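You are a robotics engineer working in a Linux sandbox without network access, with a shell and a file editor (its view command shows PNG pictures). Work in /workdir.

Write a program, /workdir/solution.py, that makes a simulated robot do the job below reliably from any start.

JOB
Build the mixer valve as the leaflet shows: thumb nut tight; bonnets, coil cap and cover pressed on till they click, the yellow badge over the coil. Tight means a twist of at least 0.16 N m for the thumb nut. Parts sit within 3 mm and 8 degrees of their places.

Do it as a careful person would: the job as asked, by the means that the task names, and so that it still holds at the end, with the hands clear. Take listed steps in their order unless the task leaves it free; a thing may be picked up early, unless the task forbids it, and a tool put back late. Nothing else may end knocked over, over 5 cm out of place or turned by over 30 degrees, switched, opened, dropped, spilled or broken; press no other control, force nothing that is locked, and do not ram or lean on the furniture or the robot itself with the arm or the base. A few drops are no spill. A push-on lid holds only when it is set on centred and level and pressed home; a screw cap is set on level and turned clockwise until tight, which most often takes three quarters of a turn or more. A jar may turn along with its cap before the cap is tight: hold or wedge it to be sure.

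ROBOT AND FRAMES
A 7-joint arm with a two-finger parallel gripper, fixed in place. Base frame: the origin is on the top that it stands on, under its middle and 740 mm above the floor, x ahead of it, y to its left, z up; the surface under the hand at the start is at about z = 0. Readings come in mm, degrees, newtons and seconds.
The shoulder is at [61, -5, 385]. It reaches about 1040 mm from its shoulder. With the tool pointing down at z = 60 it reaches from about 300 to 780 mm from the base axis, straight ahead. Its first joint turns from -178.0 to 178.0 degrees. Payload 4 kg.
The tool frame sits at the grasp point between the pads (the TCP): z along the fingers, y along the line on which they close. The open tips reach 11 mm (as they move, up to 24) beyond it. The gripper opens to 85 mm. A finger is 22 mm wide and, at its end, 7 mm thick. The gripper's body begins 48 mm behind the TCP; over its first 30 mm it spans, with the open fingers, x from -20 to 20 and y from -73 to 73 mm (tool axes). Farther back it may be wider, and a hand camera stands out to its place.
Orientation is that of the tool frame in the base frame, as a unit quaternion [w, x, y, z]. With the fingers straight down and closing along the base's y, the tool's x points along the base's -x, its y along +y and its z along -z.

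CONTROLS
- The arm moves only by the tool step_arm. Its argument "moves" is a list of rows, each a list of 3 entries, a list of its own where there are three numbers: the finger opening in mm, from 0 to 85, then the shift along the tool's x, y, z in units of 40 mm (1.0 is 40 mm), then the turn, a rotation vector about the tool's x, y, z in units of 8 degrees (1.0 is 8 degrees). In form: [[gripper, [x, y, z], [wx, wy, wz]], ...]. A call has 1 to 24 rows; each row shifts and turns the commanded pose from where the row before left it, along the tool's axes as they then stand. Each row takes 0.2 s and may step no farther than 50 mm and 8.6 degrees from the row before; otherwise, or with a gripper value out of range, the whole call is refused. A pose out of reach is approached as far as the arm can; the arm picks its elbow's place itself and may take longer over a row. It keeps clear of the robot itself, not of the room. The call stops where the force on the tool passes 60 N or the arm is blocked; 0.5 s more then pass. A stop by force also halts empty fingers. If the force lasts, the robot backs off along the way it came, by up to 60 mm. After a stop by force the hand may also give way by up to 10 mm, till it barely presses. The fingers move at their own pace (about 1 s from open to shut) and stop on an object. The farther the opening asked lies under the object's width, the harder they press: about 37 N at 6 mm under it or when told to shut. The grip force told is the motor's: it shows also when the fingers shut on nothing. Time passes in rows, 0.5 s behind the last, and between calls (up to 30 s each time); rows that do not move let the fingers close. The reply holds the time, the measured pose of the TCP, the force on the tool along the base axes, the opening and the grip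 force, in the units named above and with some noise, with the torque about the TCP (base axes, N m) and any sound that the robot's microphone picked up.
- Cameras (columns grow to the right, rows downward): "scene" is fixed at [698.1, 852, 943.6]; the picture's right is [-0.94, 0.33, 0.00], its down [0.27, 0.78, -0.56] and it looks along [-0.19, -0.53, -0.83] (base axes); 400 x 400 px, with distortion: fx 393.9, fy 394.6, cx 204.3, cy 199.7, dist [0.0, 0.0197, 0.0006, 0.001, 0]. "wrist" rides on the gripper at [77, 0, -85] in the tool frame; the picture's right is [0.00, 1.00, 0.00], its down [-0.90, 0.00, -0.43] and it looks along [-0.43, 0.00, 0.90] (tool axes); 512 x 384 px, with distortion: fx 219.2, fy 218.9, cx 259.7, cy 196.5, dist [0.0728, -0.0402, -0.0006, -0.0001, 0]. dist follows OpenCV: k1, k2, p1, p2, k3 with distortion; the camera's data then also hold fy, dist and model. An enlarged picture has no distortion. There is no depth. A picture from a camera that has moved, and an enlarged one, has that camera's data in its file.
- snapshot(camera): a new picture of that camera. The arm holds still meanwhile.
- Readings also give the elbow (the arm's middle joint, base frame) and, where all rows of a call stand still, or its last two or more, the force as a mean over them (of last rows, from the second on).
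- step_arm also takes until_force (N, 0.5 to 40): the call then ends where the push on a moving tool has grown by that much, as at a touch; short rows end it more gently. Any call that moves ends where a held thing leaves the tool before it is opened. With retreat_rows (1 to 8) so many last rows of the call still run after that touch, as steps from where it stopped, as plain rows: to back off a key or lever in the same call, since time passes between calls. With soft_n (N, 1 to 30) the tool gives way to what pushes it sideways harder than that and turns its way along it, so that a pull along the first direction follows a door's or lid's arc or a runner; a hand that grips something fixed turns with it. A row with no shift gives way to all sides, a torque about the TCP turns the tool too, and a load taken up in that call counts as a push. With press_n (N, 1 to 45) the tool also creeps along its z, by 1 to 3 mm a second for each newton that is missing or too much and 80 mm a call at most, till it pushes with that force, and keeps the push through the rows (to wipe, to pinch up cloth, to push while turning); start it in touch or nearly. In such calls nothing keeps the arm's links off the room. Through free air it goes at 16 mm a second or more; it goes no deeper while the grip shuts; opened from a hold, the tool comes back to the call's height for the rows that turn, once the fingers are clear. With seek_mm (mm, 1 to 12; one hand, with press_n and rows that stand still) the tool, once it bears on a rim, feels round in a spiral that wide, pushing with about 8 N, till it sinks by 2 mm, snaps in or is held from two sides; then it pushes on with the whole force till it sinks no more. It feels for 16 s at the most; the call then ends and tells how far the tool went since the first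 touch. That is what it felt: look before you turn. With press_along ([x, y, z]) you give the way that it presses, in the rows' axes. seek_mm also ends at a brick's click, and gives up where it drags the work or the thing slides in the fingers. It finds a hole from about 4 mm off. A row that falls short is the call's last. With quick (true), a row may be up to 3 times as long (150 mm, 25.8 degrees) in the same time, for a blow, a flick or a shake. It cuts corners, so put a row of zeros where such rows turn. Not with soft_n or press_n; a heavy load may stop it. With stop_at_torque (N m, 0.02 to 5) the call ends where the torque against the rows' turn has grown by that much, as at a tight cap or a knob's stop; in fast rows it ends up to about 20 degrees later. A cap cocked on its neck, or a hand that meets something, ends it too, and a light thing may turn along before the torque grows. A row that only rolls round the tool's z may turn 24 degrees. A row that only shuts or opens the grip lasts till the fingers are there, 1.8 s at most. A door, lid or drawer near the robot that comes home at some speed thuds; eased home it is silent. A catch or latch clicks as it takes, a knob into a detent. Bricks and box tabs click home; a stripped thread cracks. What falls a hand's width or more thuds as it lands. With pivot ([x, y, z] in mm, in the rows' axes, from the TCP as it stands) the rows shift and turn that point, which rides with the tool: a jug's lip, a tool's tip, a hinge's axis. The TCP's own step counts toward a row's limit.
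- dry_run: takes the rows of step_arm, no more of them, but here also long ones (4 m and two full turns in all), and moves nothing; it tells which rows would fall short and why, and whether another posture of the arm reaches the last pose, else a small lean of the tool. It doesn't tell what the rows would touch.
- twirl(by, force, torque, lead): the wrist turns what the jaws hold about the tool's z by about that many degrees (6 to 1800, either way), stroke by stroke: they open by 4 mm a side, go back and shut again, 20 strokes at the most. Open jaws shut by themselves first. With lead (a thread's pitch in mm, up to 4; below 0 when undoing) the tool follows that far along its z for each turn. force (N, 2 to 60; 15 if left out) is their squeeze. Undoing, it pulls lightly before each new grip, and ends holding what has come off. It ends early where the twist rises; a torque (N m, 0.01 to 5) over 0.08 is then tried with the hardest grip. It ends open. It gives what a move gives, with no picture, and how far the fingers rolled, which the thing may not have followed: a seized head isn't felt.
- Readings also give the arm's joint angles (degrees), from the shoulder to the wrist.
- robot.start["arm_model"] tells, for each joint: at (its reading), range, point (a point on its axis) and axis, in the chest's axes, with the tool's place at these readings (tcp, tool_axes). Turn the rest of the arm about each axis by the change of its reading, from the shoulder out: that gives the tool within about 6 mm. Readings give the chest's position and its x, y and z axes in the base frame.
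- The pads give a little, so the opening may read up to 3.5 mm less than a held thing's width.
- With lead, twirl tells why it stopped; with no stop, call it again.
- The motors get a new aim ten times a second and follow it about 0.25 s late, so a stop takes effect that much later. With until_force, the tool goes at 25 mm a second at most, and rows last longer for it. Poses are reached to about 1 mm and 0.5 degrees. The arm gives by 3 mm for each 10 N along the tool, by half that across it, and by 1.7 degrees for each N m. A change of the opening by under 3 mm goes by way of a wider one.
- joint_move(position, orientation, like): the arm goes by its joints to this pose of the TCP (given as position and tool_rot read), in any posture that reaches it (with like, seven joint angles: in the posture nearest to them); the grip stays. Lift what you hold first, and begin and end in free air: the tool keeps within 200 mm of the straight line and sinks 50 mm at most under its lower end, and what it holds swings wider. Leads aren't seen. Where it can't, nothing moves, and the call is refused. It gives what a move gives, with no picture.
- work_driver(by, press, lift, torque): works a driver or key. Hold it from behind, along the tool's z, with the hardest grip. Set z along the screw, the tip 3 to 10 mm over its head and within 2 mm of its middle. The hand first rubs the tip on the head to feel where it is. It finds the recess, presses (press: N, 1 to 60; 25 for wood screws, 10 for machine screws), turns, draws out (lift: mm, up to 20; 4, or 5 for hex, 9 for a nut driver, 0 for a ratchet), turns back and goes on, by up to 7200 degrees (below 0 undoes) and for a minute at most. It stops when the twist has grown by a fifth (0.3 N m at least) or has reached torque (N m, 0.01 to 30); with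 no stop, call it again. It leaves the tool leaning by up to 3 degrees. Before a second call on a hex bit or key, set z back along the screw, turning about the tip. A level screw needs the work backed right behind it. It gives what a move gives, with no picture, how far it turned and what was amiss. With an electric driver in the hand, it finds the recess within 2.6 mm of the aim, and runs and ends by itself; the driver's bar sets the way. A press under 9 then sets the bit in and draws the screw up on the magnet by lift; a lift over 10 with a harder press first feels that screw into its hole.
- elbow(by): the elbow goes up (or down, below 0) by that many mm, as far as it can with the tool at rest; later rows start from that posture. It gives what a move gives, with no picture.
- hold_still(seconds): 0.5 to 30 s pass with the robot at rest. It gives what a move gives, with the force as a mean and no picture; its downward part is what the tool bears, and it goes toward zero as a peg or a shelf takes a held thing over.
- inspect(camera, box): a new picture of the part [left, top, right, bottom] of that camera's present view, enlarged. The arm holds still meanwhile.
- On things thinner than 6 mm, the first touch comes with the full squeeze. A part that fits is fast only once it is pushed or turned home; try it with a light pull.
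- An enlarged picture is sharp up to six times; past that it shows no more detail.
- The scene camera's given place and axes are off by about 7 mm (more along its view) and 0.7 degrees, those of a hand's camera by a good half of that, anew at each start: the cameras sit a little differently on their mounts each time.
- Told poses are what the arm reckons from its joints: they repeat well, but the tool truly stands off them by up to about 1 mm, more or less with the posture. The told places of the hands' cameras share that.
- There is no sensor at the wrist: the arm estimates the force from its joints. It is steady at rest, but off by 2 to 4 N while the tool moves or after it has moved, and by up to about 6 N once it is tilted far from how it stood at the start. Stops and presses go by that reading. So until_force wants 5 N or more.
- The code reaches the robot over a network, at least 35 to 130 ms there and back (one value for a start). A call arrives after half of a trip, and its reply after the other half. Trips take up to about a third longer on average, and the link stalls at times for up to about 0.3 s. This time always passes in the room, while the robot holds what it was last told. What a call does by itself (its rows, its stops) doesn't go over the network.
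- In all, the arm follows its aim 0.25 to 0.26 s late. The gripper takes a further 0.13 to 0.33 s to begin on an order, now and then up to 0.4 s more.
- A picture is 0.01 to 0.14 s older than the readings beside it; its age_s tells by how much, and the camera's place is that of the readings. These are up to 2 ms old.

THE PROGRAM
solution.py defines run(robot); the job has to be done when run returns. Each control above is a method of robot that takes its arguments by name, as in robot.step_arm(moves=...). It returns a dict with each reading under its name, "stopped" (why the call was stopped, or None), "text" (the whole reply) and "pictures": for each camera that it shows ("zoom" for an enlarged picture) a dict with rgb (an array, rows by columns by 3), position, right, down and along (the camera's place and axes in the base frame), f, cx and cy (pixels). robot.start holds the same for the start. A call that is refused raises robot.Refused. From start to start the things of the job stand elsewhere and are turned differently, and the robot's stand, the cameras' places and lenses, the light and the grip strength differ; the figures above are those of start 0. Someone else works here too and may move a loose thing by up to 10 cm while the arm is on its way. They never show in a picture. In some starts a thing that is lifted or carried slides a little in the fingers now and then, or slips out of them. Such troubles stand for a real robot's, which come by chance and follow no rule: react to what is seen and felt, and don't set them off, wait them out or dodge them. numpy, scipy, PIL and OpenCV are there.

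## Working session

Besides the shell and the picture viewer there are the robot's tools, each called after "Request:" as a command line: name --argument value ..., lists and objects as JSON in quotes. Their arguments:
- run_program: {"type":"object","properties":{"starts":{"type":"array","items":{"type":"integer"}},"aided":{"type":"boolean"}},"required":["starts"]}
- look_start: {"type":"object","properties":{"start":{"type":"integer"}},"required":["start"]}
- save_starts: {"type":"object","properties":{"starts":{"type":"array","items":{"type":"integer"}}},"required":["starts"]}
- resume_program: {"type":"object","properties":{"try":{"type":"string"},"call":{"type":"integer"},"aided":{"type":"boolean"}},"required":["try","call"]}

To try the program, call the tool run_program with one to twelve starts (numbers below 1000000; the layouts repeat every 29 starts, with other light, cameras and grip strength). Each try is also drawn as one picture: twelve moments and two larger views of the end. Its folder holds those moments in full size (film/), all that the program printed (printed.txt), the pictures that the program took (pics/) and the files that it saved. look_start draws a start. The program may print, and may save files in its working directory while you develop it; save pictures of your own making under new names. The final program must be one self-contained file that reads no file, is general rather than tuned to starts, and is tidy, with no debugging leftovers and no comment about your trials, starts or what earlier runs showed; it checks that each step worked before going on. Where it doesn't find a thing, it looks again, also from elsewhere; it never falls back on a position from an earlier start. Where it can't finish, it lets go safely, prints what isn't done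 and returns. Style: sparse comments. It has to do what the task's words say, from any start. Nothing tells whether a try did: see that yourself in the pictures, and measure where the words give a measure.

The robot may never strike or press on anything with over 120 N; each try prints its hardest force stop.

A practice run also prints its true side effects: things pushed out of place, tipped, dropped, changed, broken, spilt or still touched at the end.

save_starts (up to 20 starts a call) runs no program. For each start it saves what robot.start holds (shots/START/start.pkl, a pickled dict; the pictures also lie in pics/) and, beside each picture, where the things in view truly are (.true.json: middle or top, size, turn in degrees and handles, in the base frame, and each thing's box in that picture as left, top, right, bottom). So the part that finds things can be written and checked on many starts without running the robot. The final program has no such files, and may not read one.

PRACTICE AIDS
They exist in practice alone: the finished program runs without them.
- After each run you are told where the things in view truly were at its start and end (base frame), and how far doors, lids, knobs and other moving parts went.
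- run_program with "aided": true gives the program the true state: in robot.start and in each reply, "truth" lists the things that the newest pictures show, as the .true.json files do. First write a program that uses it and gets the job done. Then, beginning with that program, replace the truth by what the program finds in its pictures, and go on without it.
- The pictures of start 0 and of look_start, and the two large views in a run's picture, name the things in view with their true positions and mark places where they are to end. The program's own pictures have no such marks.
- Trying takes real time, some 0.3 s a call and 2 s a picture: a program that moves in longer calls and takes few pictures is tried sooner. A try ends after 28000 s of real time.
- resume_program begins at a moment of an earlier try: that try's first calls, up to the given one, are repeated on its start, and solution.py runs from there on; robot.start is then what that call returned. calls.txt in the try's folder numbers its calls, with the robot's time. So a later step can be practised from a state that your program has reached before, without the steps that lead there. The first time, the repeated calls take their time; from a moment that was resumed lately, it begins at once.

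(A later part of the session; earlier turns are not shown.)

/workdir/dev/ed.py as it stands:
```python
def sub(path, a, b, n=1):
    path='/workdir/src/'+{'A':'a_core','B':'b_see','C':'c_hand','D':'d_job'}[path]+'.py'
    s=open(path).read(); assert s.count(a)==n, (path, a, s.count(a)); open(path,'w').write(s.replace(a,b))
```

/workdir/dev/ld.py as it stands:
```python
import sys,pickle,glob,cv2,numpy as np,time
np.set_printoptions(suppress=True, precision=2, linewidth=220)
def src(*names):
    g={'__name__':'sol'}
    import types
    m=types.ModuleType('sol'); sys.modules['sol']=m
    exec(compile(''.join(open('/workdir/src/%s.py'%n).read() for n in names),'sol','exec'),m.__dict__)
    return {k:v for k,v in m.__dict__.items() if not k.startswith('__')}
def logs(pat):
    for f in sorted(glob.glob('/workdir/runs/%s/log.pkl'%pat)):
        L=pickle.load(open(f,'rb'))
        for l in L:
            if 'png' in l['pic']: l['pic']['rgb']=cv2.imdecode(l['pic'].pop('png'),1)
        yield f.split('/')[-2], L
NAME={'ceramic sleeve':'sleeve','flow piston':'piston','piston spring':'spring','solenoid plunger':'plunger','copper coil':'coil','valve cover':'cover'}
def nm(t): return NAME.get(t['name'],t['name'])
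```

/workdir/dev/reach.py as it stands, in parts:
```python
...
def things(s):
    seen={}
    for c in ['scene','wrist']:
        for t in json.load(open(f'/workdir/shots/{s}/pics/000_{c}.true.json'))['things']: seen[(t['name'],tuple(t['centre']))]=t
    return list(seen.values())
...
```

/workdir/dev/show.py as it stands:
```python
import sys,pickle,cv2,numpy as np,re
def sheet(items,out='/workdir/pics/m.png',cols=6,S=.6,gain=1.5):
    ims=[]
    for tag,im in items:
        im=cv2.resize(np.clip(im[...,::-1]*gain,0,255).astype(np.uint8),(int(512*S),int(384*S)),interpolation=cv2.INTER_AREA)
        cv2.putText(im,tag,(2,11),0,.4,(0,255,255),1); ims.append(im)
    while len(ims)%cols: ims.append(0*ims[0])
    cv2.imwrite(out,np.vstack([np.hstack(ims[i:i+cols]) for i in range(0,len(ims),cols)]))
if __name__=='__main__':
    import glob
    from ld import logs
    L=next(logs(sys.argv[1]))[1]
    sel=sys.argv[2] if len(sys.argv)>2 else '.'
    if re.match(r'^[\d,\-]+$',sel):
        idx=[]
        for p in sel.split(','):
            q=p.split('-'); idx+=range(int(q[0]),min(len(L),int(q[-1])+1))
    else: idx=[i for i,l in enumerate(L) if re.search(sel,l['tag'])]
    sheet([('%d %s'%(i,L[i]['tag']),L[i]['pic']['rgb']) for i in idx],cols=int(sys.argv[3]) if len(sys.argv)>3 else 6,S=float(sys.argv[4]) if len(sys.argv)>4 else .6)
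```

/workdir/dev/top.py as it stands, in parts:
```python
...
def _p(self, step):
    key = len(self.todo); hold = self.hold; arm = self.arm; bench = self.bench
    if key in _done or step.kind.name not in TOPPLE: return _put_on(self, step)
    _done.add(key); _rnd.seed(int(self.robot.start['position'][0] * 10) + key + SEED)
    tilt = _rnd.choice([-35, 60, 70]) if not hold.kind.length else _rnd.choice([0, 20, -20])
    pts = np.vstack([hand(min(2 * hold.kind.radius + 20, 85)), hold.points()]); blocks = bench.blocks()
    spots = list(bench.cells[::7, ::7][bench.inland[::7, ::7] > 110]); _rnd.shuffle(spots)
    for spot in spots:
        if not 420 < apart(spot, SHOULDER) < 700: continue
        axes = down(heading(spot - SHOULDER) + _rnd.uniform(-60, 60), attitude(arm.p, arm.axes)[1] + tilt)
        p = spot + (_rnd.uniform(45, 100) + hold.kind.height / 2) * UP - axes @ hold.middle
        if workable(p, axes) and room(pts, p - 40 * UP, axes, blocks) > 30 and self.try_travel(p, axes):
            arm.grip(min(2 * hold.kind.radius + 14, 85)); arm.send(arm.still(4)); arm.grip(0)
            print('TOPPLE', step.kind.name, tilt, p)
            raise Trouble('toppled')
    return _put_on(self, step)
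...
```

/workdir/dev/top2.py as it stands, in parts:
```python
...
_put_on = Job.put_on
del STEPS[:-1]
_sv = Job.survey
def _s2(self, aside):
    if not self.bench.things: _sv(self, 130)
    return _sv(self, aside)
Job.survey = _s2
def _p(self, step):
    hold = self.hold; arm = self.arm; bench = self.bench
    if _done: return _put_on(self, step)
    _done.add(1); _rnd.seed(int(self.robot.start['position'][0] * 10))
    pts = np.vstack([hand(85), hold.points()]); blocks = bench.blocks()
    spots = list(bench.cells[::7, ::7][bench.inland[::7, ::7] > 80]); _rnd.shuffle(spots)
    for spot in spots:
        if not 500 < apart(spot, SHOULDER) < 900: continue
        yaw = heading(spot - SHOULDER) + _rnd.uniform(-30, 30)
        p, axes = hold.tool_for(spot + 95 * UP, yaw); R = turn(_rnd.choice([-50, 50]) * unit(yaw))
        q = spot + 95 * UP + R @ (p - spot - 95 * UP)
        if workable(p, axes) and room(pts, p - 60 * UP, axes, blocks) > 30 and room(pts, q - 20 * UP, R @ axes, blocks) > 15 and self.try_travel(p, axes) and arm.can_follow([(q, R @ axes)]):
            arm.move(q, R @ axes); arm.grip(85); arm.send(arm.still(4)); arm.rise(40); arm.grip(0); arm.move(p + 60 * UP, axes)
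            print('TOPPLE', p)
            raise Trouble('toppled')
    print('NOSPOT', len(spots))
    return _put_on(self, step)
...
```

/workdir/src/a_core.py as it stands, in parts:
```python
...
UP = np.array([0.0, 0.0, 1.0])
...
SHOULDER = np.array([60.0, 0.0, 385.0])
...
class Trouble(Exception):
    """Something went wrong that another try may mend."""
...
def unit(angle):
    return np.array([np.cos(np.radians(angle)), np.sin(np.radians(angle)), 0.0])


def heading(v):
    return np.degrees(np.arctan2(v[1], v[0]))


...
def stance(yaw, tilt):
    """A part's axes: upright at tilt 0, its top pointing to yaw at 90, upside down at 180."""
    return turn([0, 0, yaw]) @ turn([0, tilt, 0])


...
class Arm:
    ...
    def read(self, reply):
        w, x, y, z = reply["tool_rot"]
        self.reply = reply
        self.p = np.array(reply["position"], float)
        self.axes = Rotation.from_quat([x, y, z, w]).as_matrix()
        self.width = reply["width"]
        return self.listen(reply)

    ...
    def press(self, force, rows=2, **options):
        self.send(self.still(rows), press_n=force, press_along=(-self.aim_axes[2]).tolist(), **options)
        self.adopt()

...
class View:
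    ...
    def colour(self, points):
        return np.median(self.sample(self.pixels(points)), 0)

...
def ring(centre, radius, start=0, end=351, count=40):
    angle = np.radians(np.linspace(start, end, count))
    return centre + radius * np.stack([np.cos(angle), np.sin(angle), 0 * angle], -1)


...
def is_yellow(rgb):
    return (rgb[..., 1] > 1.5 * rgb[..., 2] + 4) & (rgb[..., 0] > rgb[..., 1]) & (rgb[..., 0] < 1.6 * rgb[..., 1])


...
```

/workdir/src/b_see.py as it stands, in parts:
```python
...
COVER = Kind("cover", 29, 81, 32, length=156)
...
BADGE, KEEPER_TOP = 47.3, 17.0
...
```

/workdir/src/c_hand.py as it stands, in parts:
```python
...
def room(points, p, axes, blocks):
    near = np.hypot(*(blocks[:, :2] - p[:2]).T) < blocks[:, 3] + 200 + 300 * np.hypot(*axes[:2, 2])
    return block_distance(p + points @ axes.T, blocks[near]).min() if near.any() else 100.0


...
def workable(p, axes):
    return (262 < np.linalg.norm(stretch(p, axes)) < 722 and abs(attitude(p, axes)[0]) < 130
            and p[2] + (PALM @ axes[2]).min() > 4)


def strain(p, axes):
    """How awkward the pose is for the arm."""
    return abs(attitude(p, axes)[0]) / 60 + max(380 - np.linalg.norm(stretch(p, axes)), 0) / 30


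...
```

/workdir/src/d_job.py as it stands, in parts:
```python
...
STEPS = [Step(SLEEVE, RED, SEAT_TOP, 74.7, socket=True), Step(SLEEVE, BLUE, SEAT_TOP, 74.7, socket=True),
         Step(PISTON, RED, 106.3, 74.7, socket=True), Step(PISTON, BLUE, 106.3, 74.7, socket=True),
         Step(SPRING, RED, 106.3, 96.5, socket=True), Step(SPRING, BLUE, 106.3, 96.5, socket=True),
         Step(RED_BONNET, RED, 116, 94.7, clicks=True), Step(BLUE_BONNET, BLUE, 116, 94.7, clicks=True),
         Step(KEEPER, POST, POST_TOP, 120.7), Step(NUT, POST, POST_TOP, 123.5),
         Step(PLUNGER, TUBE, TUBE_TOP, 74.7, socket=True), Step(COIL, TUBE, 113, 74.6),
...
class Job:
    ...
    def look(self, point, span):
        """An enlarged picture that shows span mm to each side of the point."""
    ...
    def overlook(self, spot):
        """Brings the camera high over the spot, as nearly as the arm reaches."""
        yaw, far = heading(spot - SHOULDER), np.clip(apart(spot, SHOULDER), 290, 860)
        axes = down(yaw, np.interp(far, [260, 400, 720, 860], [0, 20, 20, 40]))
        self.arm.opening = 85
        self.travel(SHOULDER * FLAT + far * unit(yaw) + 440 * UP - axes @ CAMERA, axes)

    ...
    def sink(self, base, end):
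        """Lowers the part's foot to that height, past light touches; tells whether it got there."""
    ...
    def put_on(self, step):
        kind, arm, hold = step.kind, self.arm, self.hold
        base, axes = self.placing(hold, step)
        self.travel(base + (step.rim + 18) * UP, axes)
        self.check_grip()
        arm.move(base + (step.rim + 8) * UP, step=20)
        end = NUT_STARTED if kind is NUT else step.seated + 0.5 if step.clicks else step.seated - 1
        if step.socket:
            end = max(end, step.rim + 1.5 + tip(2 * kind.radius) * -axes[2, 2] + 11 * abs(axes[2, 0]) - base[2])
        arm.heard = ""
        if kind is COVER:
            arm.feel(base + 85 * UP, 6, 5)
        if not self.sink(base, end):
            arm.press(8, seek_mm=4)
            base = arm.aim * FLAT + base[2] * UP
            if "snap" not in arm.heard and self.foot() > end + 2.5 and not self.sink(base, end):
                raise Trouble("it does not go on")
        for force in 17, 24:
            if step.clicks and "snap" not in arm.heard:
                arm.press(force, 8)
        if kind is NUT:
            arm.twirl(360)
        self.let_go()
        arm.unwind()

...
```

View /workdir/pics/m.png

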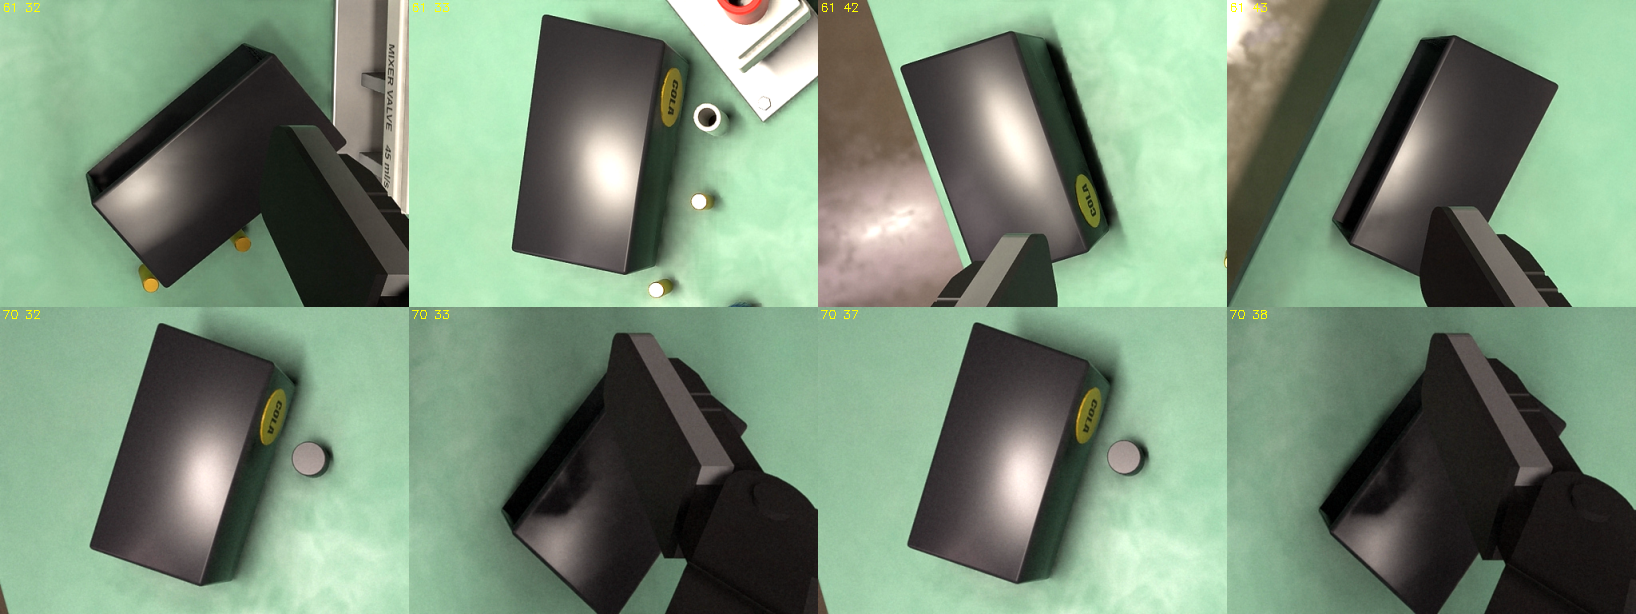

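```bash
cd /workdir/dev; python - <<'E'
from ed import sub
sub('D','''        for yaw in cover.yaw, cover.yaw + 180:
            self.overlook(cover.top + 180 * unit(yaw - 90))
            view = self.look(cover.middle, 110)
            disc = ring(np.zeros(3), 13) @ stance(yaw + 90, 90).T + cover.middle + cover.kind.radius * unit(yaw - 90)
            if any(is_yellow(view.colour(disc + u * unit(yaw))) for u in (-BADGE, BADGE)):
                return yaw
        self.bench.things.remove(cover)
        raise Trouble("its badge does not show")
''','''        def yellowness(yaw):
            self.overlook(cover.top + 210 * unit(yaw - 90) - 70 * unit(heading(cover.top - SHOULDER)))
            view = self.look(cover.middle, 110)
            disc = ring(np.zeros(3), 13) @ stance(yaw + 90, 90).T + cover.middle + cover.kind.radius * unit(yaw - 90)
            return max(min(r, g) / (b + 6) for r, g, b in (view.colour(disc + u * unit(yaw)) for u in (-BADGE, BADGE)))

        return max(cover.yaw, cover.yaw + 180, key=yellowness)
''')
sub('D','np.arctan(0.75 * span / height)','np.arctan(span / height)')
sub('D','''                    and all(workable(*pose) and room(points, *pose, blocks) > 20 for pose in poses)):''',
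'''                    and all(workable(*pose) and strain(*pose) < 1.5 and room(points, *pose, blocks) > 20
                            for pose in poses)):''')
E
python - <<'E'
s=open('/workdir/dev/top2.py').read()
s=s.replace('''del STEPS[:-1]
_sv = Job.survey
def _s2(self, aside):
    if not self.bench.things: _sv(self, 130)
    return _sv(self, aside)
Job.survey = _s2
''','').replace("if _done: return","if _done or step.kind is not COVER: return")
open('/workdir/dev/top3.py','w').write(s)
E
cd /workdir; ./mk dev/dbg.py dev/top3.py
```

```text
(no output)
```

Request:
run_program --starts '[67,70,61,47]' --aided true

```text
start 67: the program ran to its end; ended at 739 s after 425 calls; force stops 0; side effects: none; picture: runs/024_start67/film.png
truly, at the start (base frame, mm): ceramic sleeve middle [434.0, 298.0, 16.0], turned -153.0 degrees; flow piston middle [370.0, 110.0, 11.0], turned -124.0 degrees; piston spring middle [392.0, 230.0, 10.0], turned -119.0 degrees; ceramic sleeve middle [637.0, 99.0, 16.0], turned -143.0 degrees; flow piston middle [518.0, -34.0, 11.0], turned -146.0 degrees; piston spring middle [451.0, -55.0, 10.0], turned -147.0 degrees; keeper strip middle [689.0, 206.0, 16.0], turned -119.0 degrees; solenoid plunger middle [747.0, 307.0, 19.0], turned -117.0 degrees; copper coil middle [649.0, 444.0, 14.0], turned -123.0 degrees; blue bonnet middle [310.0, 143.0, 16.0], turned -141.0 degrees; red bonnet middle [375.0, -82.0, 16.0], turned -104.0 degrees; thumb nut middle [504.0, 312.0, 8.0], turned -159.0 degrees; coil cap middle [587.0, 473.0, 8.0], turned -99.0 degrees; valve cover middle [904.0, 353.0, 41.0], turned -127.0 degrees
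truly, at the end (base frame, mm): valve cover middle [576.0, 202.0, 107.0], turned -135.0 degrees; keeper rest middle [693.0, 206.0, 7.0], turned -119.0 degrees; leaflet middle [810.0, 24.0, 133.0], turned -136.0 degrees
sleeve: it has moved
TOPPLE [851.7 308.4 130.6]
cover: toppled
The mixer valve is built.

start 70: the program ran to its end; ended at 710 s after 412 calls; force stops 0; side effects: none; picture: runs/024_start70/film.png
truly, at the start (base frame, mm): ceramic sleeve middle [412.0, 255.0, 16.0], turned -146.0 degrees; flow piston middle [369.0, 112.0, 11.0], turned -126.0 degrees; piston spring middle [446.0, 101.0, 10.0], turned -161.0 degrees; ceramic sleeve middle [484.0, 275.0, 16.0], turned -105.0 degrees; flow piston middle [420.0, 210.0, 11.0], turned -132.0 degrees; piston spring middle [399.0, 77.0, 10.0], turned -102.0 degrees; keeper strip middle [737.0, 285.0, 16.0], turned -128.0 degrees; solenoid plunger middle [624.0, 356.0, 19.0], turned -150.0 degrees; copper coil middle [555.0, 401.0, 14.0], turned -114.0 degrees; blue bonnet middle [470.0, 67.0, 16.0], turned -129.0 degrees; red bonnet middle [385.0, -34.0, 16.0], turned -121.0 degrees; thumb nut middle [687.0, 208.0, 8.0], turned -167.0 degrees; coil cap middle [688.0, 495.0, 8.0], turned -130.0 degrees; valve cover middle [847.0, 419.0, 41.0], turned -111.0 degrees
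truly, at the end (base frame, mm): valve cover middle [576.0, 202.0, 107.0], turned -135.0 degrees; leaflet middle [798.0, 116.0, 133.0], turned -133.0 degrees; keeper rest middle [735.0, 285.0, 7.0], turned -128.0 degrees
TOPPLE [598.4 481.7 131.3]
cover: toppled
The mixer valve is built.

start 61: the program ran to its end; ended at 900 s after 510 calls; force stops 0; side effects: none; picture: runs/024_start61/film.png
truly, at the start (base frame, mm): ceramic sleeve middle [465.0, -336.0, 16.0], turned -173.0 degrees; flow piston middle [403.0, -86.0, 11.0], turned 163.0 degrees; piston spring middle [354.0, -284.0, 10.0], turned -151.0 degrees; ceramic sleeve middle [479.0, -185.0, 16.0], turned 144.0 degrees; flow piston middle [433.0, -153.0, 11.0], turned 170.0 degrees; piston spring middle [286.0, -337.0, 10.0], turned 171.0 degrees; keeper strip middle [662.0, -347.0, 16.0], turned 178.0 degrees; solenoid plunger middle [680.0, -135.0, 19.0], turned -178.0 degrees; copper coil middle [769.0, -109.0, 14.0], turned 156.0 degrees; blue bonnet middle [346.0, -115.0, 16.0], turned 157.0 degrees; red bonnet middle [368.0, -357.0, 16.0], turned 180.0 degrees; thumb nut middle [686.0, -259.0, 8.0], turned -150.0 degrees; coil cap middle [911.0, -197.0, 8.0], turned 166.0 degrees; valve cover middle [860.0, -328.0, 41.0], turned -174.0 degrees
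truly, at the end (base frame, mm): valve cover middle [550.0, -265.0, 107.0], turned 180.0 degrees; keeper rest middle [662.0, -347.0, 7.0], turned 178.0 degrees; leaflet middle [653.0, -493.0, 133.0], turned 178.0 degrees
TOPPLE [ 247.5 -528.6  124.6]
cover: toppled
The mixer valve is built.

start 47: the program ran to its end; ended at 697 s after 407 calls; force stops 0; side effects: none; picture: runs/024_start47/film.png
truly, at the start (base frame, mm): ceramic sleeve middle [462.0, 146.0, 16.0], turned -153.0 degrees; flow piston middle [407.0, 144.0, 11.0], turned -161.0 degrees; piston spring middle [308.0, 86.0, 10.0], turned -164.0 degrees; ceramic sleeve middle [330.0, -2.0, 16.0], turned 148.0 degrees; flow piston middle [313.0, 50.0, 11.0], turned 158.0 degrees; piston spring middle [366.0, -58.0, 10.0], turned 148.0 degrees; keeper strip middle [671.0, -47.0, 16.0], turned 150.0 degrees; solenoid plunger middle [663.0, 18.0, 19.0], turned 170.0 degrees; copper coil middle [764.0, 45.0, 14.0], turned 164.0 degrees; blue bonnet middle [247.0, 162.0, 16.0], turned 160.0 degrees; red bonnet middle [200.0, -80.0, 16.0], turned -158.0 degrees; thumb nut middle [550.0, 80.0, 8.0], turned 158.0 degrees; coil cap middle [876.0, 32.0, 8.0], turned -147.0 degrees; valve cover middle [823.0, -143.0, 41.0], turned 151.0 degrees; leaflet middle [459.0, -313.0, 133.0], turned 174.0 degrees; keeper rest middle [671.0, -47.0, 7.0], turned 150.0 degrees
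truly, at the end (base frame, mm): valve cover middle [500.0, -15.0, 107.0], turned 180.0 degrees; leaflet middle [459.0, -313.0, 133.0], turned 174.0 degrees; keeper rest middle [672.0, -46.0, 7.0], turned 150.0 degrees
red bonnet: it has moved
TOPPLE [ 751.8 -176.4  122.4]
cover: toppled
The mixer valve is built.
```

```bash
cd /workdir; ls runs | tail -5; for s in 67 70 61 47; do echo == $s; grep -n -A22 TOPPLE runs/024_start$s/out.txt | cut -c1-190; done; grep -i keeper runs/024_start67/out.txt | cut -c1-200
```

```text
023_start70
024_start47
024_start61
024_start67
024_start70
== 67
85:TOPPLE [851.7 308.4 130.6]
86-cover: toppled
87-#397 p92 t698 free_hand cover ->  | [851.4 307.9 221.2] [27. 50.] w 70.4   J 
88-#404 p94 t707 identify cover [883.  286.9  40.5]  0.5 -> <cover [883.6 287.3  40.5] yaw 45 tilt 0 s 0.96> | [865.2 269.3 208.5] [27. 30.] w 78.5   J 
89-#413 p96 t718 pick <cover [883.6 287.3  40.5] yaw 45 tilt 0 s 0.96> cover ->  | [874.6 279.   99.9] [26. 40.] w 58.1 foot 29.9  J [  5  78 -21  40  -8  30  48]
90-#419 p97 t730 sink [567.7 193.9  70. ] 68.4 -> True | [568.7 193.2 138. ] [24. 40.] w 58.1 foot 68.0  J 
91-#420 p97 t732 press 17 8 ->  | [567.8 192.9 136. ] [24. 40.] w 58.1  heard: snap J 
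92-#422 p97 t735 put_on cover ->  | [568.7 194.4 189.5] [24. 40.] w 84.3  heard: snap J 
93-#425 p98 t739 sits cover -> True | [529.5 156.  291.5] [26.  6.] w 84.3  heard: snap J 
94-The mixer valve is built.
== 70
78:TOPPLE [598.4 481.7 131.3]
79-cover: toppled
80-#385 p94 t670 free_hand cover ->  | [598.3 481.7 221.2] [30. 50.] w 70.8   J 
81-#391 p96 t679 identify cover [561.  489.2  40.5]  0.5 -> <cover [559.2 489.7  40.5] yaw 77 tilt 0 s 0.85> | [548.4 424.3 226.9] [38.  7.] w 85.2   J 
82-#400 p98 t690 pick <cover [559.2 489.7  40.5] yaw 77 tilt 0 s 0.85> cover ->  | [558.7 490.   97.6] [33. -0.] w 58.0 foot 29.8  J [ 41  74 -15  36  15  72  28]
83-#406 p99 t701 sink [575.6 201.2  67.8] 68.4 -> True | [575.3 201.  135.4] [24.  0.] w 58.0 foot 67.6  J 
84-#407 p99 t704 press 17 8 ->  | [575.3 200.6 134.3] [24.  0.] w 58.0  heard: snap J 
85-#409 p99 t707 put_on cover ->  | [575.7 200.9 185.2] [24.  0.] w 84.5  heard: snap J 
86-#412 p100 t710 sits cover -> True | [528.9 154.5 289.8] [27.  7.] w 84.5  heard: snap J 
87-The mixer valve is built.
== 61
84:TOPPLE [ 247.5 -528.6  124.6]
85-cover: toppled
86-#481 p136 t846 free_hand cover ->  | [ 247.7 -528.9  215.3] [-16.  40.] w 70.1   J 
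87-#487 p138 t854 identify cover [ 273.6 -535.7   40.5]  0.5 -> <cover [ 273.3 -536.    40.5] yaw 281 tilt 0 s 0.91> | [ 261.  -470.6  227. ] [-12.   7.] w 85.2   J 
88-#496 p140 t864 pick <cover [ 273.3 -536.    40.5] yaw 281 tilt 0 s 0.91> cover ->  | [ 273.6 -535.7   98.3] [-11.  -0.] w 58.1 foot 30.2  J [-60  56  16  78 -18  49   2]
89-#504 p141 t882 sink [ 550.1 -265.2   68.1] 68.4 -> False | [ 550.4 -265.   140.5] [28.  0.] w 58.1 foot 72.4 heard: snap J 
90-#505 p141 t894 press 8 ->  | [ 550.3 -264.7  139.8] [28. -1.] w 58.1  heard: snap J 
91-#507 p141 t898 put_on cover ->  | [ 550.5 -265.3  202. ] [28. -1.] w 84.5  heard: snap J 
92-#510 p142 t900 sits cover -> True | [ 483.6 -265.1  295.3] [32.  7.] w 84.5  heard: snap J 
93-The mixer valve is built.
== 47
81:TOPPLE [ 751.8 -176.4  122.4]
82-cover: toppled
83-#380 p89 t658 free_hand cover ->  | [ 752.1 -176.3  212.8] [-1. 20.] w 70.0   J 
84-#386 p91 t665 identify cover [ 717.8 -193.4   40.5]  0.5 -> <cover [ 718.1 -193.7   40.5] yaw 322 tilt 0 s 0.92> | [ 665.6 -152.1  227.4] [-24.   7.] w 85.1   J 
85-#395 p93 t677 pick <cover [ 718.1 -193.7   40.5] yaw 322 tilt 0 s 0.92> cover ->  | [ 718.3 -193.5   98.4] [-22.   0.] w 58.0 foot 30.1  J [-13  70  10  43 -10  68 -17]
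86-#401 p94 t688 sink [500.8 -14.4  68.3] 68.4 -> True | [500.4 -14.8 136.1] [2. 0.] w 58.0 foot 67.8  J 
87-#402 p94 t691 press 17 8 ->  | [500.  -14.9 134.8] [2. 0.] w 58.0  heard: snap J 
88-#404 p94 t695 put_on cover ->  | [501.  -15.1 189.4] [2. 0.] w 84.1  heard: snap J 
89-#407 p95 t697 sits cover -> True | [434.5 -14.2 291.1] [2. 7.] w 84.1  heard: snap J 
90-The mixer valve is built.
#232 p62 t305 identify keeper strip [689.8 207.3  15.5]  0.5 -> <keeper strip [689.  207.   15.7] yaw 61 tilt 0 s 0.99> | [654.9 143.8 116.2] [48.  2.] w 42.8   J 
#241 p64 t314 pick <keeper strip [689.  207.   15.7] yaw 61 tilt 0 s 0.99> keeper strip ->  | [703.6 233.9  60.6] [42.  0.] w 25.8 foot 36.9  J [17 73 -8 44  8 63 38]
#246 p64 t325 set_down keeper strip ->  | [638.3 364.   64.9] [-2.  0.] w 40.5   J [32 72 -2 44  2 64 -3]
#249 p65 t327 identify keeper strip [609.5 347.8   1.5]  0.5 -> <keeper strip [611.7 349.7   1.4] yaw -150 tilt 0 s 1.00> | [545.7 311.2 105.1] [-3.  2.] w 42.5   J 
#258 p67 t337 pick <keeper strip [611.7 349.7   1.4] yaw -150 tilt 0 s 1.00> keeper strip ->  | [611.2 349.9  51.3] [-3.  0.] w 25.8 foot 27.0  J [31 69 -2 55  2 56 -4]
#265 p68 t348 put_on keeper strip ->  | [559.2 185.6 185.9] [25.  0.] w 40.5   J 
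#268 p69 t350 sits keeper strip -> True | [508.  134.8 224.2] [28.  4.] w 40.5   J 
```

View /workdir/runs/024_start67/film.png

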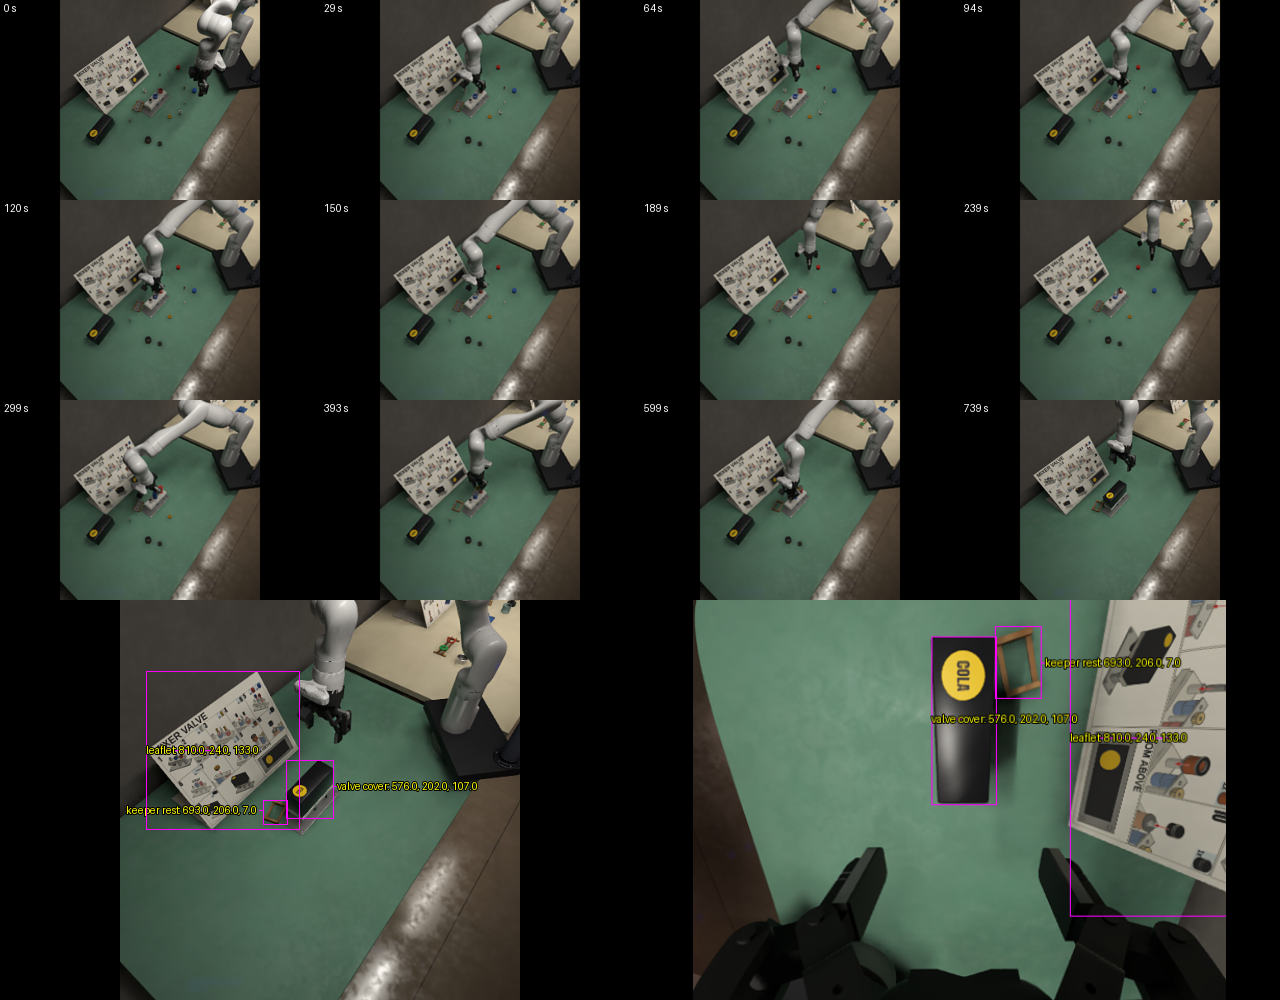

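```bash
cd /workdir; grep -n -B6 -A22 -m1 "False |" runs/024_start61/out.txt | cut -c1-185
```

```text
83-#468 p136 t820 pick <cover [ 860.6 -328.1   40.5] yaw 6 tilt 0 s 0.97> cover ->  | [ 848.4 -328.7   99.9] [29. 40.] w 58.1 foot 29.9  J [-39  79 -29  40   1  32  46]
84-TOPPLE [ 247.5 -528.6  124.6]
85-cover: toppled
86-#481 p136 t846 free_hand cover ->  | [ 247.7 -528.9  215.3] [-16.  40.] w 70.1   J 
87-#487 p138 t854 identify cover [ 273.6 -535.7   40.5]  0.5 -> <cover [ 273.3 -536.    40.5] yaw 281 tilt 0 s 0.91> | [ 261.  -470.6  227. ] [-12.   7.] w 85.2   J 
88-#496 p140 t864 pick <cover [ 273.3 -536.    40.5] yaw 281 tilt 0 s 0.91> cover ->  | [ 273.6 -535.7   98.3] [-11.  -0.] w 58.1 foot 30.2  J [-60  56  16  78 -18  49   2]
89:#504 p141 t882 sink [ 550.1 -265.2   68.1] 68.4 -> False | [ 550.4 -265.   140.5] [28.  0.] w 58.1 foot 72.4 heard: snap J 
90-#505 p141 t894 press 8 ->  | [ 550.3 -264.7  139.8] [28. -1.] w 58.1  heard: snap J 
91-#507 p141 t898 put_on cover ->  | [ 550.5 -265.3  202. ] [28. -1.] w 84.5  heard: snap J 
92-#510 p142 t900 sits cover -> True | [ 483.6 -265.1  295.3] [32.  7.] w 84.5  heard: snap J 
93-The mixer valve is built.
```

```bash
cd /workdir/dev; python - <<'E'
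from ed import sub
sub('D','''        if not self.sink(base, end):
            arm.press(8, seek_mm=4)''','''        if not self.sink(base, end) and "snap" not in arm.heard:
            arm.press(8, seek_mm=4)''')
for f in 'top2.py','top3.py':
    s=open(f).read()
    s=s.replace('[-50, 50]','[-68, 68]').replace('95 * UP','75 * UP').replace('p - 60 * UP','p - 40 * UP').replace('q - 20 * UP, R @ axes, blocks) > 15','q, R @ axes, blocks) > 15 and q[2] + (pts @ (R @ axes)[2]).min() > 8')
    open(f,'w').write(s)
E
cd /workdir; ./mk dev/dbg.py dev/top3.py
```

```text
(no output)
```

```bash
cd /workdir; grep -E "survey|identify|regroup|sits" runs/024_start61/out.txt | cut -c1-150 | head -60
```

```text
#37 p18 t44 survey 0 ->  | [ 823.3 -259.8  326.5] [ 0. 35.] w 85.2   J 
#54 p26 t77 survey 110 ->  | [ 814.6 -150.9  327.3] [-0. 30.] w 85.2   J 
#71 p34 t106 survey -110 ->  | [ 831.  -372.8  325.5] [ 0. 40.] w 85.2   J 
#76 p35 t127 identify sleeve [ 465.4 -336.3   15.5]  0.5 -> <sleeve [ 465.1 -335.9   15.5] yaw 0 tilt 0 s 0.95> | [ 479.9 -318.   109.7] [-93.  30.] w
#96 p39 t152 sits sleeve -> True | [ 422.  -265.4  210.7] [36. -0.] w 33.1   J 
#100 p40 t160 identify sleeve [ 479.9 -185.6   15.5]  0.5 -> <sleeve [ 479.4 -185.8   15.5] yaw 0 tilt 0 s 0.96> | [ 511.3 -114.8  136.7] [-100.   -0.
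#120 p44 t184 sits sleeve -> True | [ 475.4 -265.3  211.3] [32.  0.] w 33.1   J 
#139 p53 t203 survey 0 ->  | [ 823.  -261.1  326.4] [-0. 34.] w 85.2   J 
#156 p61 t235 survey 110 ->  | [ 814.8 -150.1  328.2] [ 0. 31.] w 85.2   J 
#159 p62 t250 identify piston [785.8  11.7   8. ]  0.5 ->  | [707.9   9.8 113.1] [-0.  0.] w 85.2   J 
#176 p70 t267 survey -110 ->  | [ 830.7 -372.   325.9] [ 0. 40.] w 85.2   J 
#193 p78 t297 survey 260 ->  | [810.1  -4.6 329.1] [ 0. 28.] w 85.2   J 
#197 p79 t312 identify piston [ 433.1 -153.7   11. ]  0.5 -> <piston [ 433.1 -154.1   11. ] yaw 0 tilt 0 s 0.98> | [ 361.3 -123.4  126.2] [-0.  0.] w 
#216 p83 t332 sits piston -> True | [ 422.3 -265.5  202. ] [37. -0.] w 25.7   J 
#219 p84 t336 identify piston [403.4 -85.7  11. ]  0.5 -> <piston [403.6 -86.8  11. ] yaw 0 tilt 0 s 0.98> | [328.3 -66.6 126.7] [-0.  0.] w 27.6   J 
#238 p88 t358 sits piston -> True | [ 475.6 -264.9  201.3] [33.  0.] w 25.7   J 
#241 p89 t362 identify spring [ 286.3 -337.3    9.5]  0.5 -> <spring [ 285.5 -337.8    9.5] yaw 0 tilt 0 s 0.93> | [ 243.  -273.4  124.8] [ 0. -0.] w 
#260 p93 t382 sits spring -> True | [ 421.3 -265.1  220.6] [37. -0.] w 25.9   J 
#263 p94 t386 identify spring [ 354.3 -284.1    9.5]  0.5 -> <spring [ 353.9 -284.7    9.5] yaw 0 tilt 0 s 0.95> | [ 299.1 -230.6  123.9] [-0.  0.] w 
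#282 p98 t407 sits spring -> True | [ 475.5 -264.4  220.5] [32. -0.] w 25.9   J 
#285 p99 t413 identify red bonnet [ 369.1 -357.7   13. ]  0.5 -> <red bonnet [ 368.6 -357.7   13. ] yaw 0 tilt 0 s 0.98> | [ 354.1 -282.   131. ] [-35
#305 p103 t439 sits red bonnet -> True | [ 421.8 -264.7  221.9] [36.  0.] w 43.7  heard: snap J 
#308 p104 t443 identify blue bonnet [ 346.5 -114.6   13. ]  0.5 -> <blue bonnet [ 346.  -115.5   13. ] yaw 0 tilt 0 s 0.98> | [265.5 -82.2 178.9] [-0.
#328 p108 t469 sits blue bonnet -> True | [ 474.9 -265.6  221.4] [33. -0.] w 42.7  heard: snap J 
#331 p109 t472 identify keeper strip [ 662.6 -346.9   15.5]  0.5 -> <keeper strip [ 662.4 -347.2   15.1] yaw -2 tilt 0 s 1.00> | [ 589.5 -344.4  115.8
#350 p113 t493 sits keeper strip -> True | [ 454.5 -264.3  223.1] [34.  4.] w 40.1   J 
#353 p114 t497 identify thumb nut [ 686.8 -259.3    7.5]  0.5 -> <thumb nut [ 685.9 -259.5    7.5] yaw 0 tilt 0 s 0.80> | [ 664.7 -249.6   92. ] [ 0. 
#374 p118 t547 sits thumb nut -> True | [ 448.3 -264.6  243.1] [34.  0.] w 40.8   J 
#392 p119 t723 identify plunger [ 680.7 -134.7   19. ]  0.5 -> <plunger [ 680.3 -135.1   19. ] yaw 0 tilt 0 s 0.98> | [ 605.3 -118.2  142.4] [ 0. -0.]
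#411 p123 t745 sits plunger -> True | [ 520.1 -264.9  217.6] [30. -0.] w 25.7   J 
#414 p124 t749 identify coil [ 770.  -108.8   13.5]  0.5 -> <coil [ 769.5 -109.    13.5] yaw 0 tilt 0 s 0.95> | [693.8 -96.9 131.9] [-0. -0.] w 52.8  
#433 p128 t774 sits coil -> True | [ 520.6 -265.2  207.2] [30.  0.] w 49.7   J 
#436 p129 t780 identify coil cap [ 911.4 -197.3    7.5]  0.5 -> <coil cap [ 911.  -197.2    7.5] yaw 0 tilt 0 s 0.95> | [ 877.7 -188.8   93.7] [-0. 25
#456 p133 t805 sits coil cap -> True | [ 520.7 -265.4  219.8] [30.  0.] w 39.6  heard: snap J 
#459 p134 t810 identify cover [ 860.2 -328.4   40.5]  0.5 -> <cover [ 860.6 -328.1   40.5] yaw 6 tilt 0 s 0.97> | [ 835.8 -332.   204.5] [30. 30.] w 8
#487 p138 t854 identify cover [ 273.6 -535.7   40.5]  0.5 -> <cover [ 273.3 -536.    40.5] yaw 281 tilt 0 s 0.91> | [ 261.  -470.6  227. ] [-12.   7.]
#510 p142 t900 sits cover -> True | [ 483.6 -265.1  295.3] [32.  7.] w 84.5  heard: snap J 
```

Request:
run_program --starts '[70,61,47]' --aided true

```text
start 70: the program ran to its end; ended at 730 s after 416 calls; force stops 0; side effects: none; picture: runs/025_start70/film.png
truly, at the start (base frame, mm): ceramic sleeve middle [412.0, 255.0, 16.0], turned -146.0 degrees; flow piston middle [369.0, 112.0, 11.0], turned -126.0 degrees; piston spring middle [446.0, 101.0, 10.0], turned -161.0 degrees; ceramic sleeve middle [484.0, 275.0, 16.0], turned -105.0 degrees; flow piston middle [420.0, 210.0, 11.0], turned -132.0 degrees; piston spring middle [399.0, 77.0, 10.0], turned -102.0 degrees; keeper strip middle [737.0, 285.0, 16.0], turned -128.0 degrees; solenoid plunger middle [624.0, 356.0, 19.0], turned -150.0 degrees; copper coil middle [555.0, 401.0, 14.0], turned -114.0 degrees; blue bonnet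 middle [470.0, 67.0, 16.0], turned -129.0 degrees; red bonnet middle [385.0, -34.0, 16.0], turned -121.0 degrees; thumb nut middle [687.0, 208.0, 8.0], turned -167.0 degrees; coil cap middle [688.0, 495.0, 8.0], turned -130.0 degrees; valve cover middle [847.0, 419.0, 41.0], turned -111.0 degrees
truly, at the end (base frame, mm): valve cover middle [576.0, 202.0, 107.0], turned -135.0 degrees; leaflet middle [798.0, 116.0, 133.0], turned -133.0 degrees; keeper rest middle [741.0, 282.0, 7.0], turned -127.0 degrees
TOPPLE [630.1 393.6 110.4]
cover: toppled
The mixer valve is built.

start 61: the program ran to its end; ended at 939 s after 548 calls; force stops 0; side effects: none; picture: runs/025_start61/film.png
truly, at the start (base frame, mm): ceramic sleeve middle [465.0, -336.0, 16.0], turned -173.0 degrees; flow piston middle [403.0, -86.0, 11.0], turned 163.0 degrees; piston spring middle [354.0, -284.0, 10.0], turned -151.0 degrees; ceramic sleeve middle [479.0, -185.0, 16.0], turned 144.0 degrees; flow piston middle [433.0, -153.0, 11.0], turned 170.0 degrees; piston spring middle [286.0, -337.0, 10.0], turned 171.0 degrees; keeper strip middle [662.0, -347.0, 16.0], turned 178.0 degrees; solenoid plunger middle [680.0, -135.0, 19.0], turned -178.0 degrees; copper coil middle [769.0, -109.0, 14.0], turned 156.0 degrees; blue bonnet middle [346.0, -115.0, 16.0], turned 157.0 degrees; red bonnet middle [368.0, -357.0, 16.0], turned 180.0 degrees; thumb nut middle [686.0, -259.0, 8.0], turned -150.0 degrees; coil cap middle [911.0, -197.0, 8.0], turned 166.0 degrees; valve cover middle [860.0, -328.0, 41.0], turned -174.0 degrees
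truly, at the end (base frame, mm): valve cover middle [550.0, -265.0, 107.0], turned 180.0 degrees; keeper rest middle [662.0, -348.0, 7.0], turned 178.0 degrees; leaflet middle [653.0, -493.0, 133.0], turned 178.0 degrees
sleeve: it has moved
TOPPLE [ 247.5 -528.7  105.2]
cover: toppled
The mixer valve is built.

start 47: the program ran to its end; ended at 852 s after 482 calls; force stops 0; side effects: none; picture: runs/025_start47/film.png
truly, at the start (base frame, mm): ceramic sleeve middle [462.0, 146.0, 16.0], turned -153.0 degrees; flow piston middle [407.0, 144.0, 11.0], turned -161.0 degrees; piston spring middle [308.0, 86.0, 10.0], turned -164.0 degrees; ceramic sleeve middle [330.0, -2.0, 16.0], turned 148.0 degrees; flow piston middle [313.0, 50.0, 11.0], turned 158.0 degrees; piston spring middle [366.0, -58.0, 10.0], turned 148.0 degrees; keeper strip middle [671.0, -47.0, 16.0], turned 150.0 degrees; solenoid plunger middle [663.0, 18.0, 19.0], turned 170.0 degrees; copper coil middle [764.0, 45.0, 14.0], turned 164.0 degrees; blue bonnet middle [247.0, 162.0, 16.0], turned 160.0 degrees; red bonnet middle [200.0, -80.0, 16.0], turned -158.0 degrees; thumb nut middle [550.0, 80.0, 8.0], turned 158.0 degrees; coil cap middle [876.0, 32.0, 8.0], turned -147.0 degrees; valve cover middle [823.0, -143.0, 41.0], turned 151.0 degrees; leaflet middle [459.0, -313.0, 133.0], turned 174.0 degrees; keeper rest middle [671.0, -47.0, 7.0], turned 150.0 degrees
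truly, at the end (base frame, mm): valve cover middle [500.0, -15.0, 107.0], turned -180.0 degrees; leaflet middle [459.0, -313.0, 133.0], turned 174.0 degrees; keeper rest middle [671.0, -47.0, 7.0], turned 150.0 degrees
TOPPLE [723.4 100.5 101.5]
cover: toppled
FLIP
The mixer valve is built.
```

```bash
cd /workdir; for s in 70 61 47; do echo == $s; grep -A30 TOPPLE runs/025_start$s/out.txt | grep -vE "set_down|press|put_on|free_hand" | cut -c1-175; done; grep -i keeper runs/025_start70/out.txt | cut -c1-200; cd dev; python - <<'E'
from ld import *
import show
r,L=next(logs('024_start61'))
items=[]
for i in [10,11,12,13,18,19,20,21,26,27,69,70,71,72,78,83]:
    items.append(('%d %s'%(i,L[i]['tag']),L[i]['pic']['rgb']))
show.sheet(items,cols=4,S=.8,gain=1)
E
```

```text
== 70
TOPPLE [630.1 393.6 110.4]
cover: toppled
#391 p96 t688 identify cover [666.2 358.9  40.5]  0.5 -> <cover [666.  358.7  40.5] yaw 8 tilt 0 s 0.91> | [600.6 349.4 227.4] [-25.   7.] w 84.8   J 
#400 p98 t699 pick <cover [666.  358.7  40.5] yaw 8 tilt 0 s 0.91> cover ->  | [665.6 358.6  98.6] [-23.   0.] w 58.0 foot 29.8  J [  21   78  -44   33 -136  -77  144]
#406 p99 t710 sink [575.9 201.5  68.8] 68.4 -> True | [576.2 201.8 136.8] [24. -0.] w 58.0 foot 68.0  J 
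#416 p100 t730 sits cover -> True | [528.9 154.4 293.2] [27.  6.] w 84.5  heard: snap J 
The mixer valve is built.
== 61
TOPPLE [ 247.5 -528.7  105.2]
cover: toppled
#526 p142 t904 identify cover [ 290.9 -532.1   40.5]  0.5 -> <cover [ 291.3 -531.9   40.5] yaw 274 tilt 0 s 0.96> | [ 285.8 -465.7  227.2] [-22.   7.] w 85.2   J 
#535 p144 t916 pick <cover [ 291.3 -531.9   40.5] yaw 274 tilt 0 s 0.96> cover ->  | [ 291.3 -532.1   98.3] [-20.  -0.] w 58.1 foot 29.7  J [-58  57  16  77 -18  49  -7]
#542 p145 t931 sink [ 550.4 -265.1   68.6] 68.4 -> True | [ 551.  -265.2  136.2] [28.  0.] w 58.1 foot 67.6  J 
#548 p146 t939 sits cover -> True | [ 483.2 -265.   291.4] [32.  7.] w 84.5  heard: snap J 
The mixer valve is built.
== 47
TOPPLE [723.4 100.5 101.5]
cover: toppled
#373 p88 t659 identify cover [733.5 114.9  50. ]  0.5 -> <cover [732.9 119.5  29. ] yaw 178 tilt 0 s 0.91> | [678.7 105.2 189.6] [ 0. 13.] w 85.1   J 
#376 p89 t667 identify cover [732.9 119.5  29. ]  0.5 -> <cover [733.  119.4  29. ] yaw 178 tilt 0 s 0.82> | [667.  121.7 204.6] [-13.   7.] w 85.1   J 
# heading 358.42809455250574
FLIP
#390 p92 t691 pick <cover [733.  119.4  29. ] yaw 538 tilt 0 s 0.82> cover ->  | [733.1 119.5  84.7] [-12.   0.] w 79.6 foot 29.4  J [ 10  71  -1  44   1  66 -12]
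#398 p92 t708 roll_over ->  | [688.9  37.1 217.3] [-34.  -1.] w 85.1   J 
#401 p92 t715 regroup ->  | [479.5  24.7 369.2] [-0.  0.] w 85.1   J [ 2 17 -2 93  1 70 -1]
#407 p94 t722 identify cover [721.7  90.8  50. ]  0.5 -> <cover [719.5  92.9  40.5] yaw 151 tilt 0 s 0.95> | [666.7  83.3 189.3] [ 0. 13.] w 85.1   J 
#410 p95 t731 identify cover [719.5  92.9  40.5]  0.5 -> <cover [721.1  92.4  40.5] yaw 151 tilt 0 s 0.89> | [660.9 124.3 227.9] [-41.   7.] w 85.1   J 
#418 p96 t746 pick <cover [721.1  92.4  40.5] yaw 151 tilt 0 s 0.89> cover ->  | [720.6  92.2 114. ] [-37.  -0.] w 58.0 foot 29.5  J [ 10  66   7  50  -7  65 -33]
#425 p96 t760 roll_over ->  | [701.9  55.1 216.6] [-5. -0.] w 85.1   J 
#431 p98 t768 identify cover [702.1 138.4  50. ]  0.5 -> <cover [701.5 138.   29. ] yaw 179 tilt 0 s 0.92> | [648.3 126.8 189.6] [ 0. 13.] w 85.1   J 
#434 p99 t776 identify cover [701.5 138.   29. ]  0.5 -> <cover [701.5 138.1  29. ] yaw -1 tilt 0 s 0.81> | [635.1 139.7 204.4] [-15.   7.] w 85.1   J 
# heading 179.0146037036821
#448 p102 t799 pick <cover [701.5 138.1  29. ] yaw 179 tilt 0 s 0.81> cover ->  | [702.  137.9  84.8] [-13.   0.] w 79.9 foot 29.7  J [ 10  67  -6  54   6  60 -16]
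#455 p102 t812 roll_over ->  | [704.2  47.8 215.7] [-4. -1.] w 85.1   J 
#461 p104 t821 identify cover [703.2 106.5  40.5]  0.5 -> <cover [703.2 106.4  40.5] yaw 359 tilt 0 s 0.97> | [636.9 107.6 226.7] [-12.   7.] w 85.1   J 
#470 p106 t832 pick <cover [703.2 106.4  40.5] yaw 359 tilt 0 s 0.97> cover ->  | [702.9 106.5  98.6] [-11.   0.] w 58.0 foot 29.3  J [  3  66 -15  55  16  61 -19]
#476 p107 t843 sink [501.2 -14.4  69.3] 68.4 -> True | [501.2 -14.5 137. ] [ 2. -0.] w 58.0 foot 67.7  J 
#482 p108 t852 sits cover -> True | [434.1 -14.5 291.6] [2. 7.] w 84.1  heard: snap J 
The mixer valve is built.
#235 p67 t304 identify keeper strip [736.5 285.   15.5]  0.5 -> <keeper strip [736.1 284.6  15. ] yaw 52 tilt 0 s 0.99> | [698.8 236.8 106.6] [31.  9.] w 41.5   J 
#244 p69 t312 pick <keeper strip [736.1 284.6  15. ] yaw 52 tilt 0 s 0.99> keeper strip ->  | [733.7 281.3  59.4] [29. 10.] w 26.0 foot 42.2  J [19 74 -5 43  0 55 32]
#253 p70 t329 put_on keeper strip ->  | [553.8 180.1 178.6] [25. 10.] w 40.5   J 
#256 p71 t331 sits keeper strip -> True | [507.7 133.9 223.1] [28.  4.] w 40.5   J 
```

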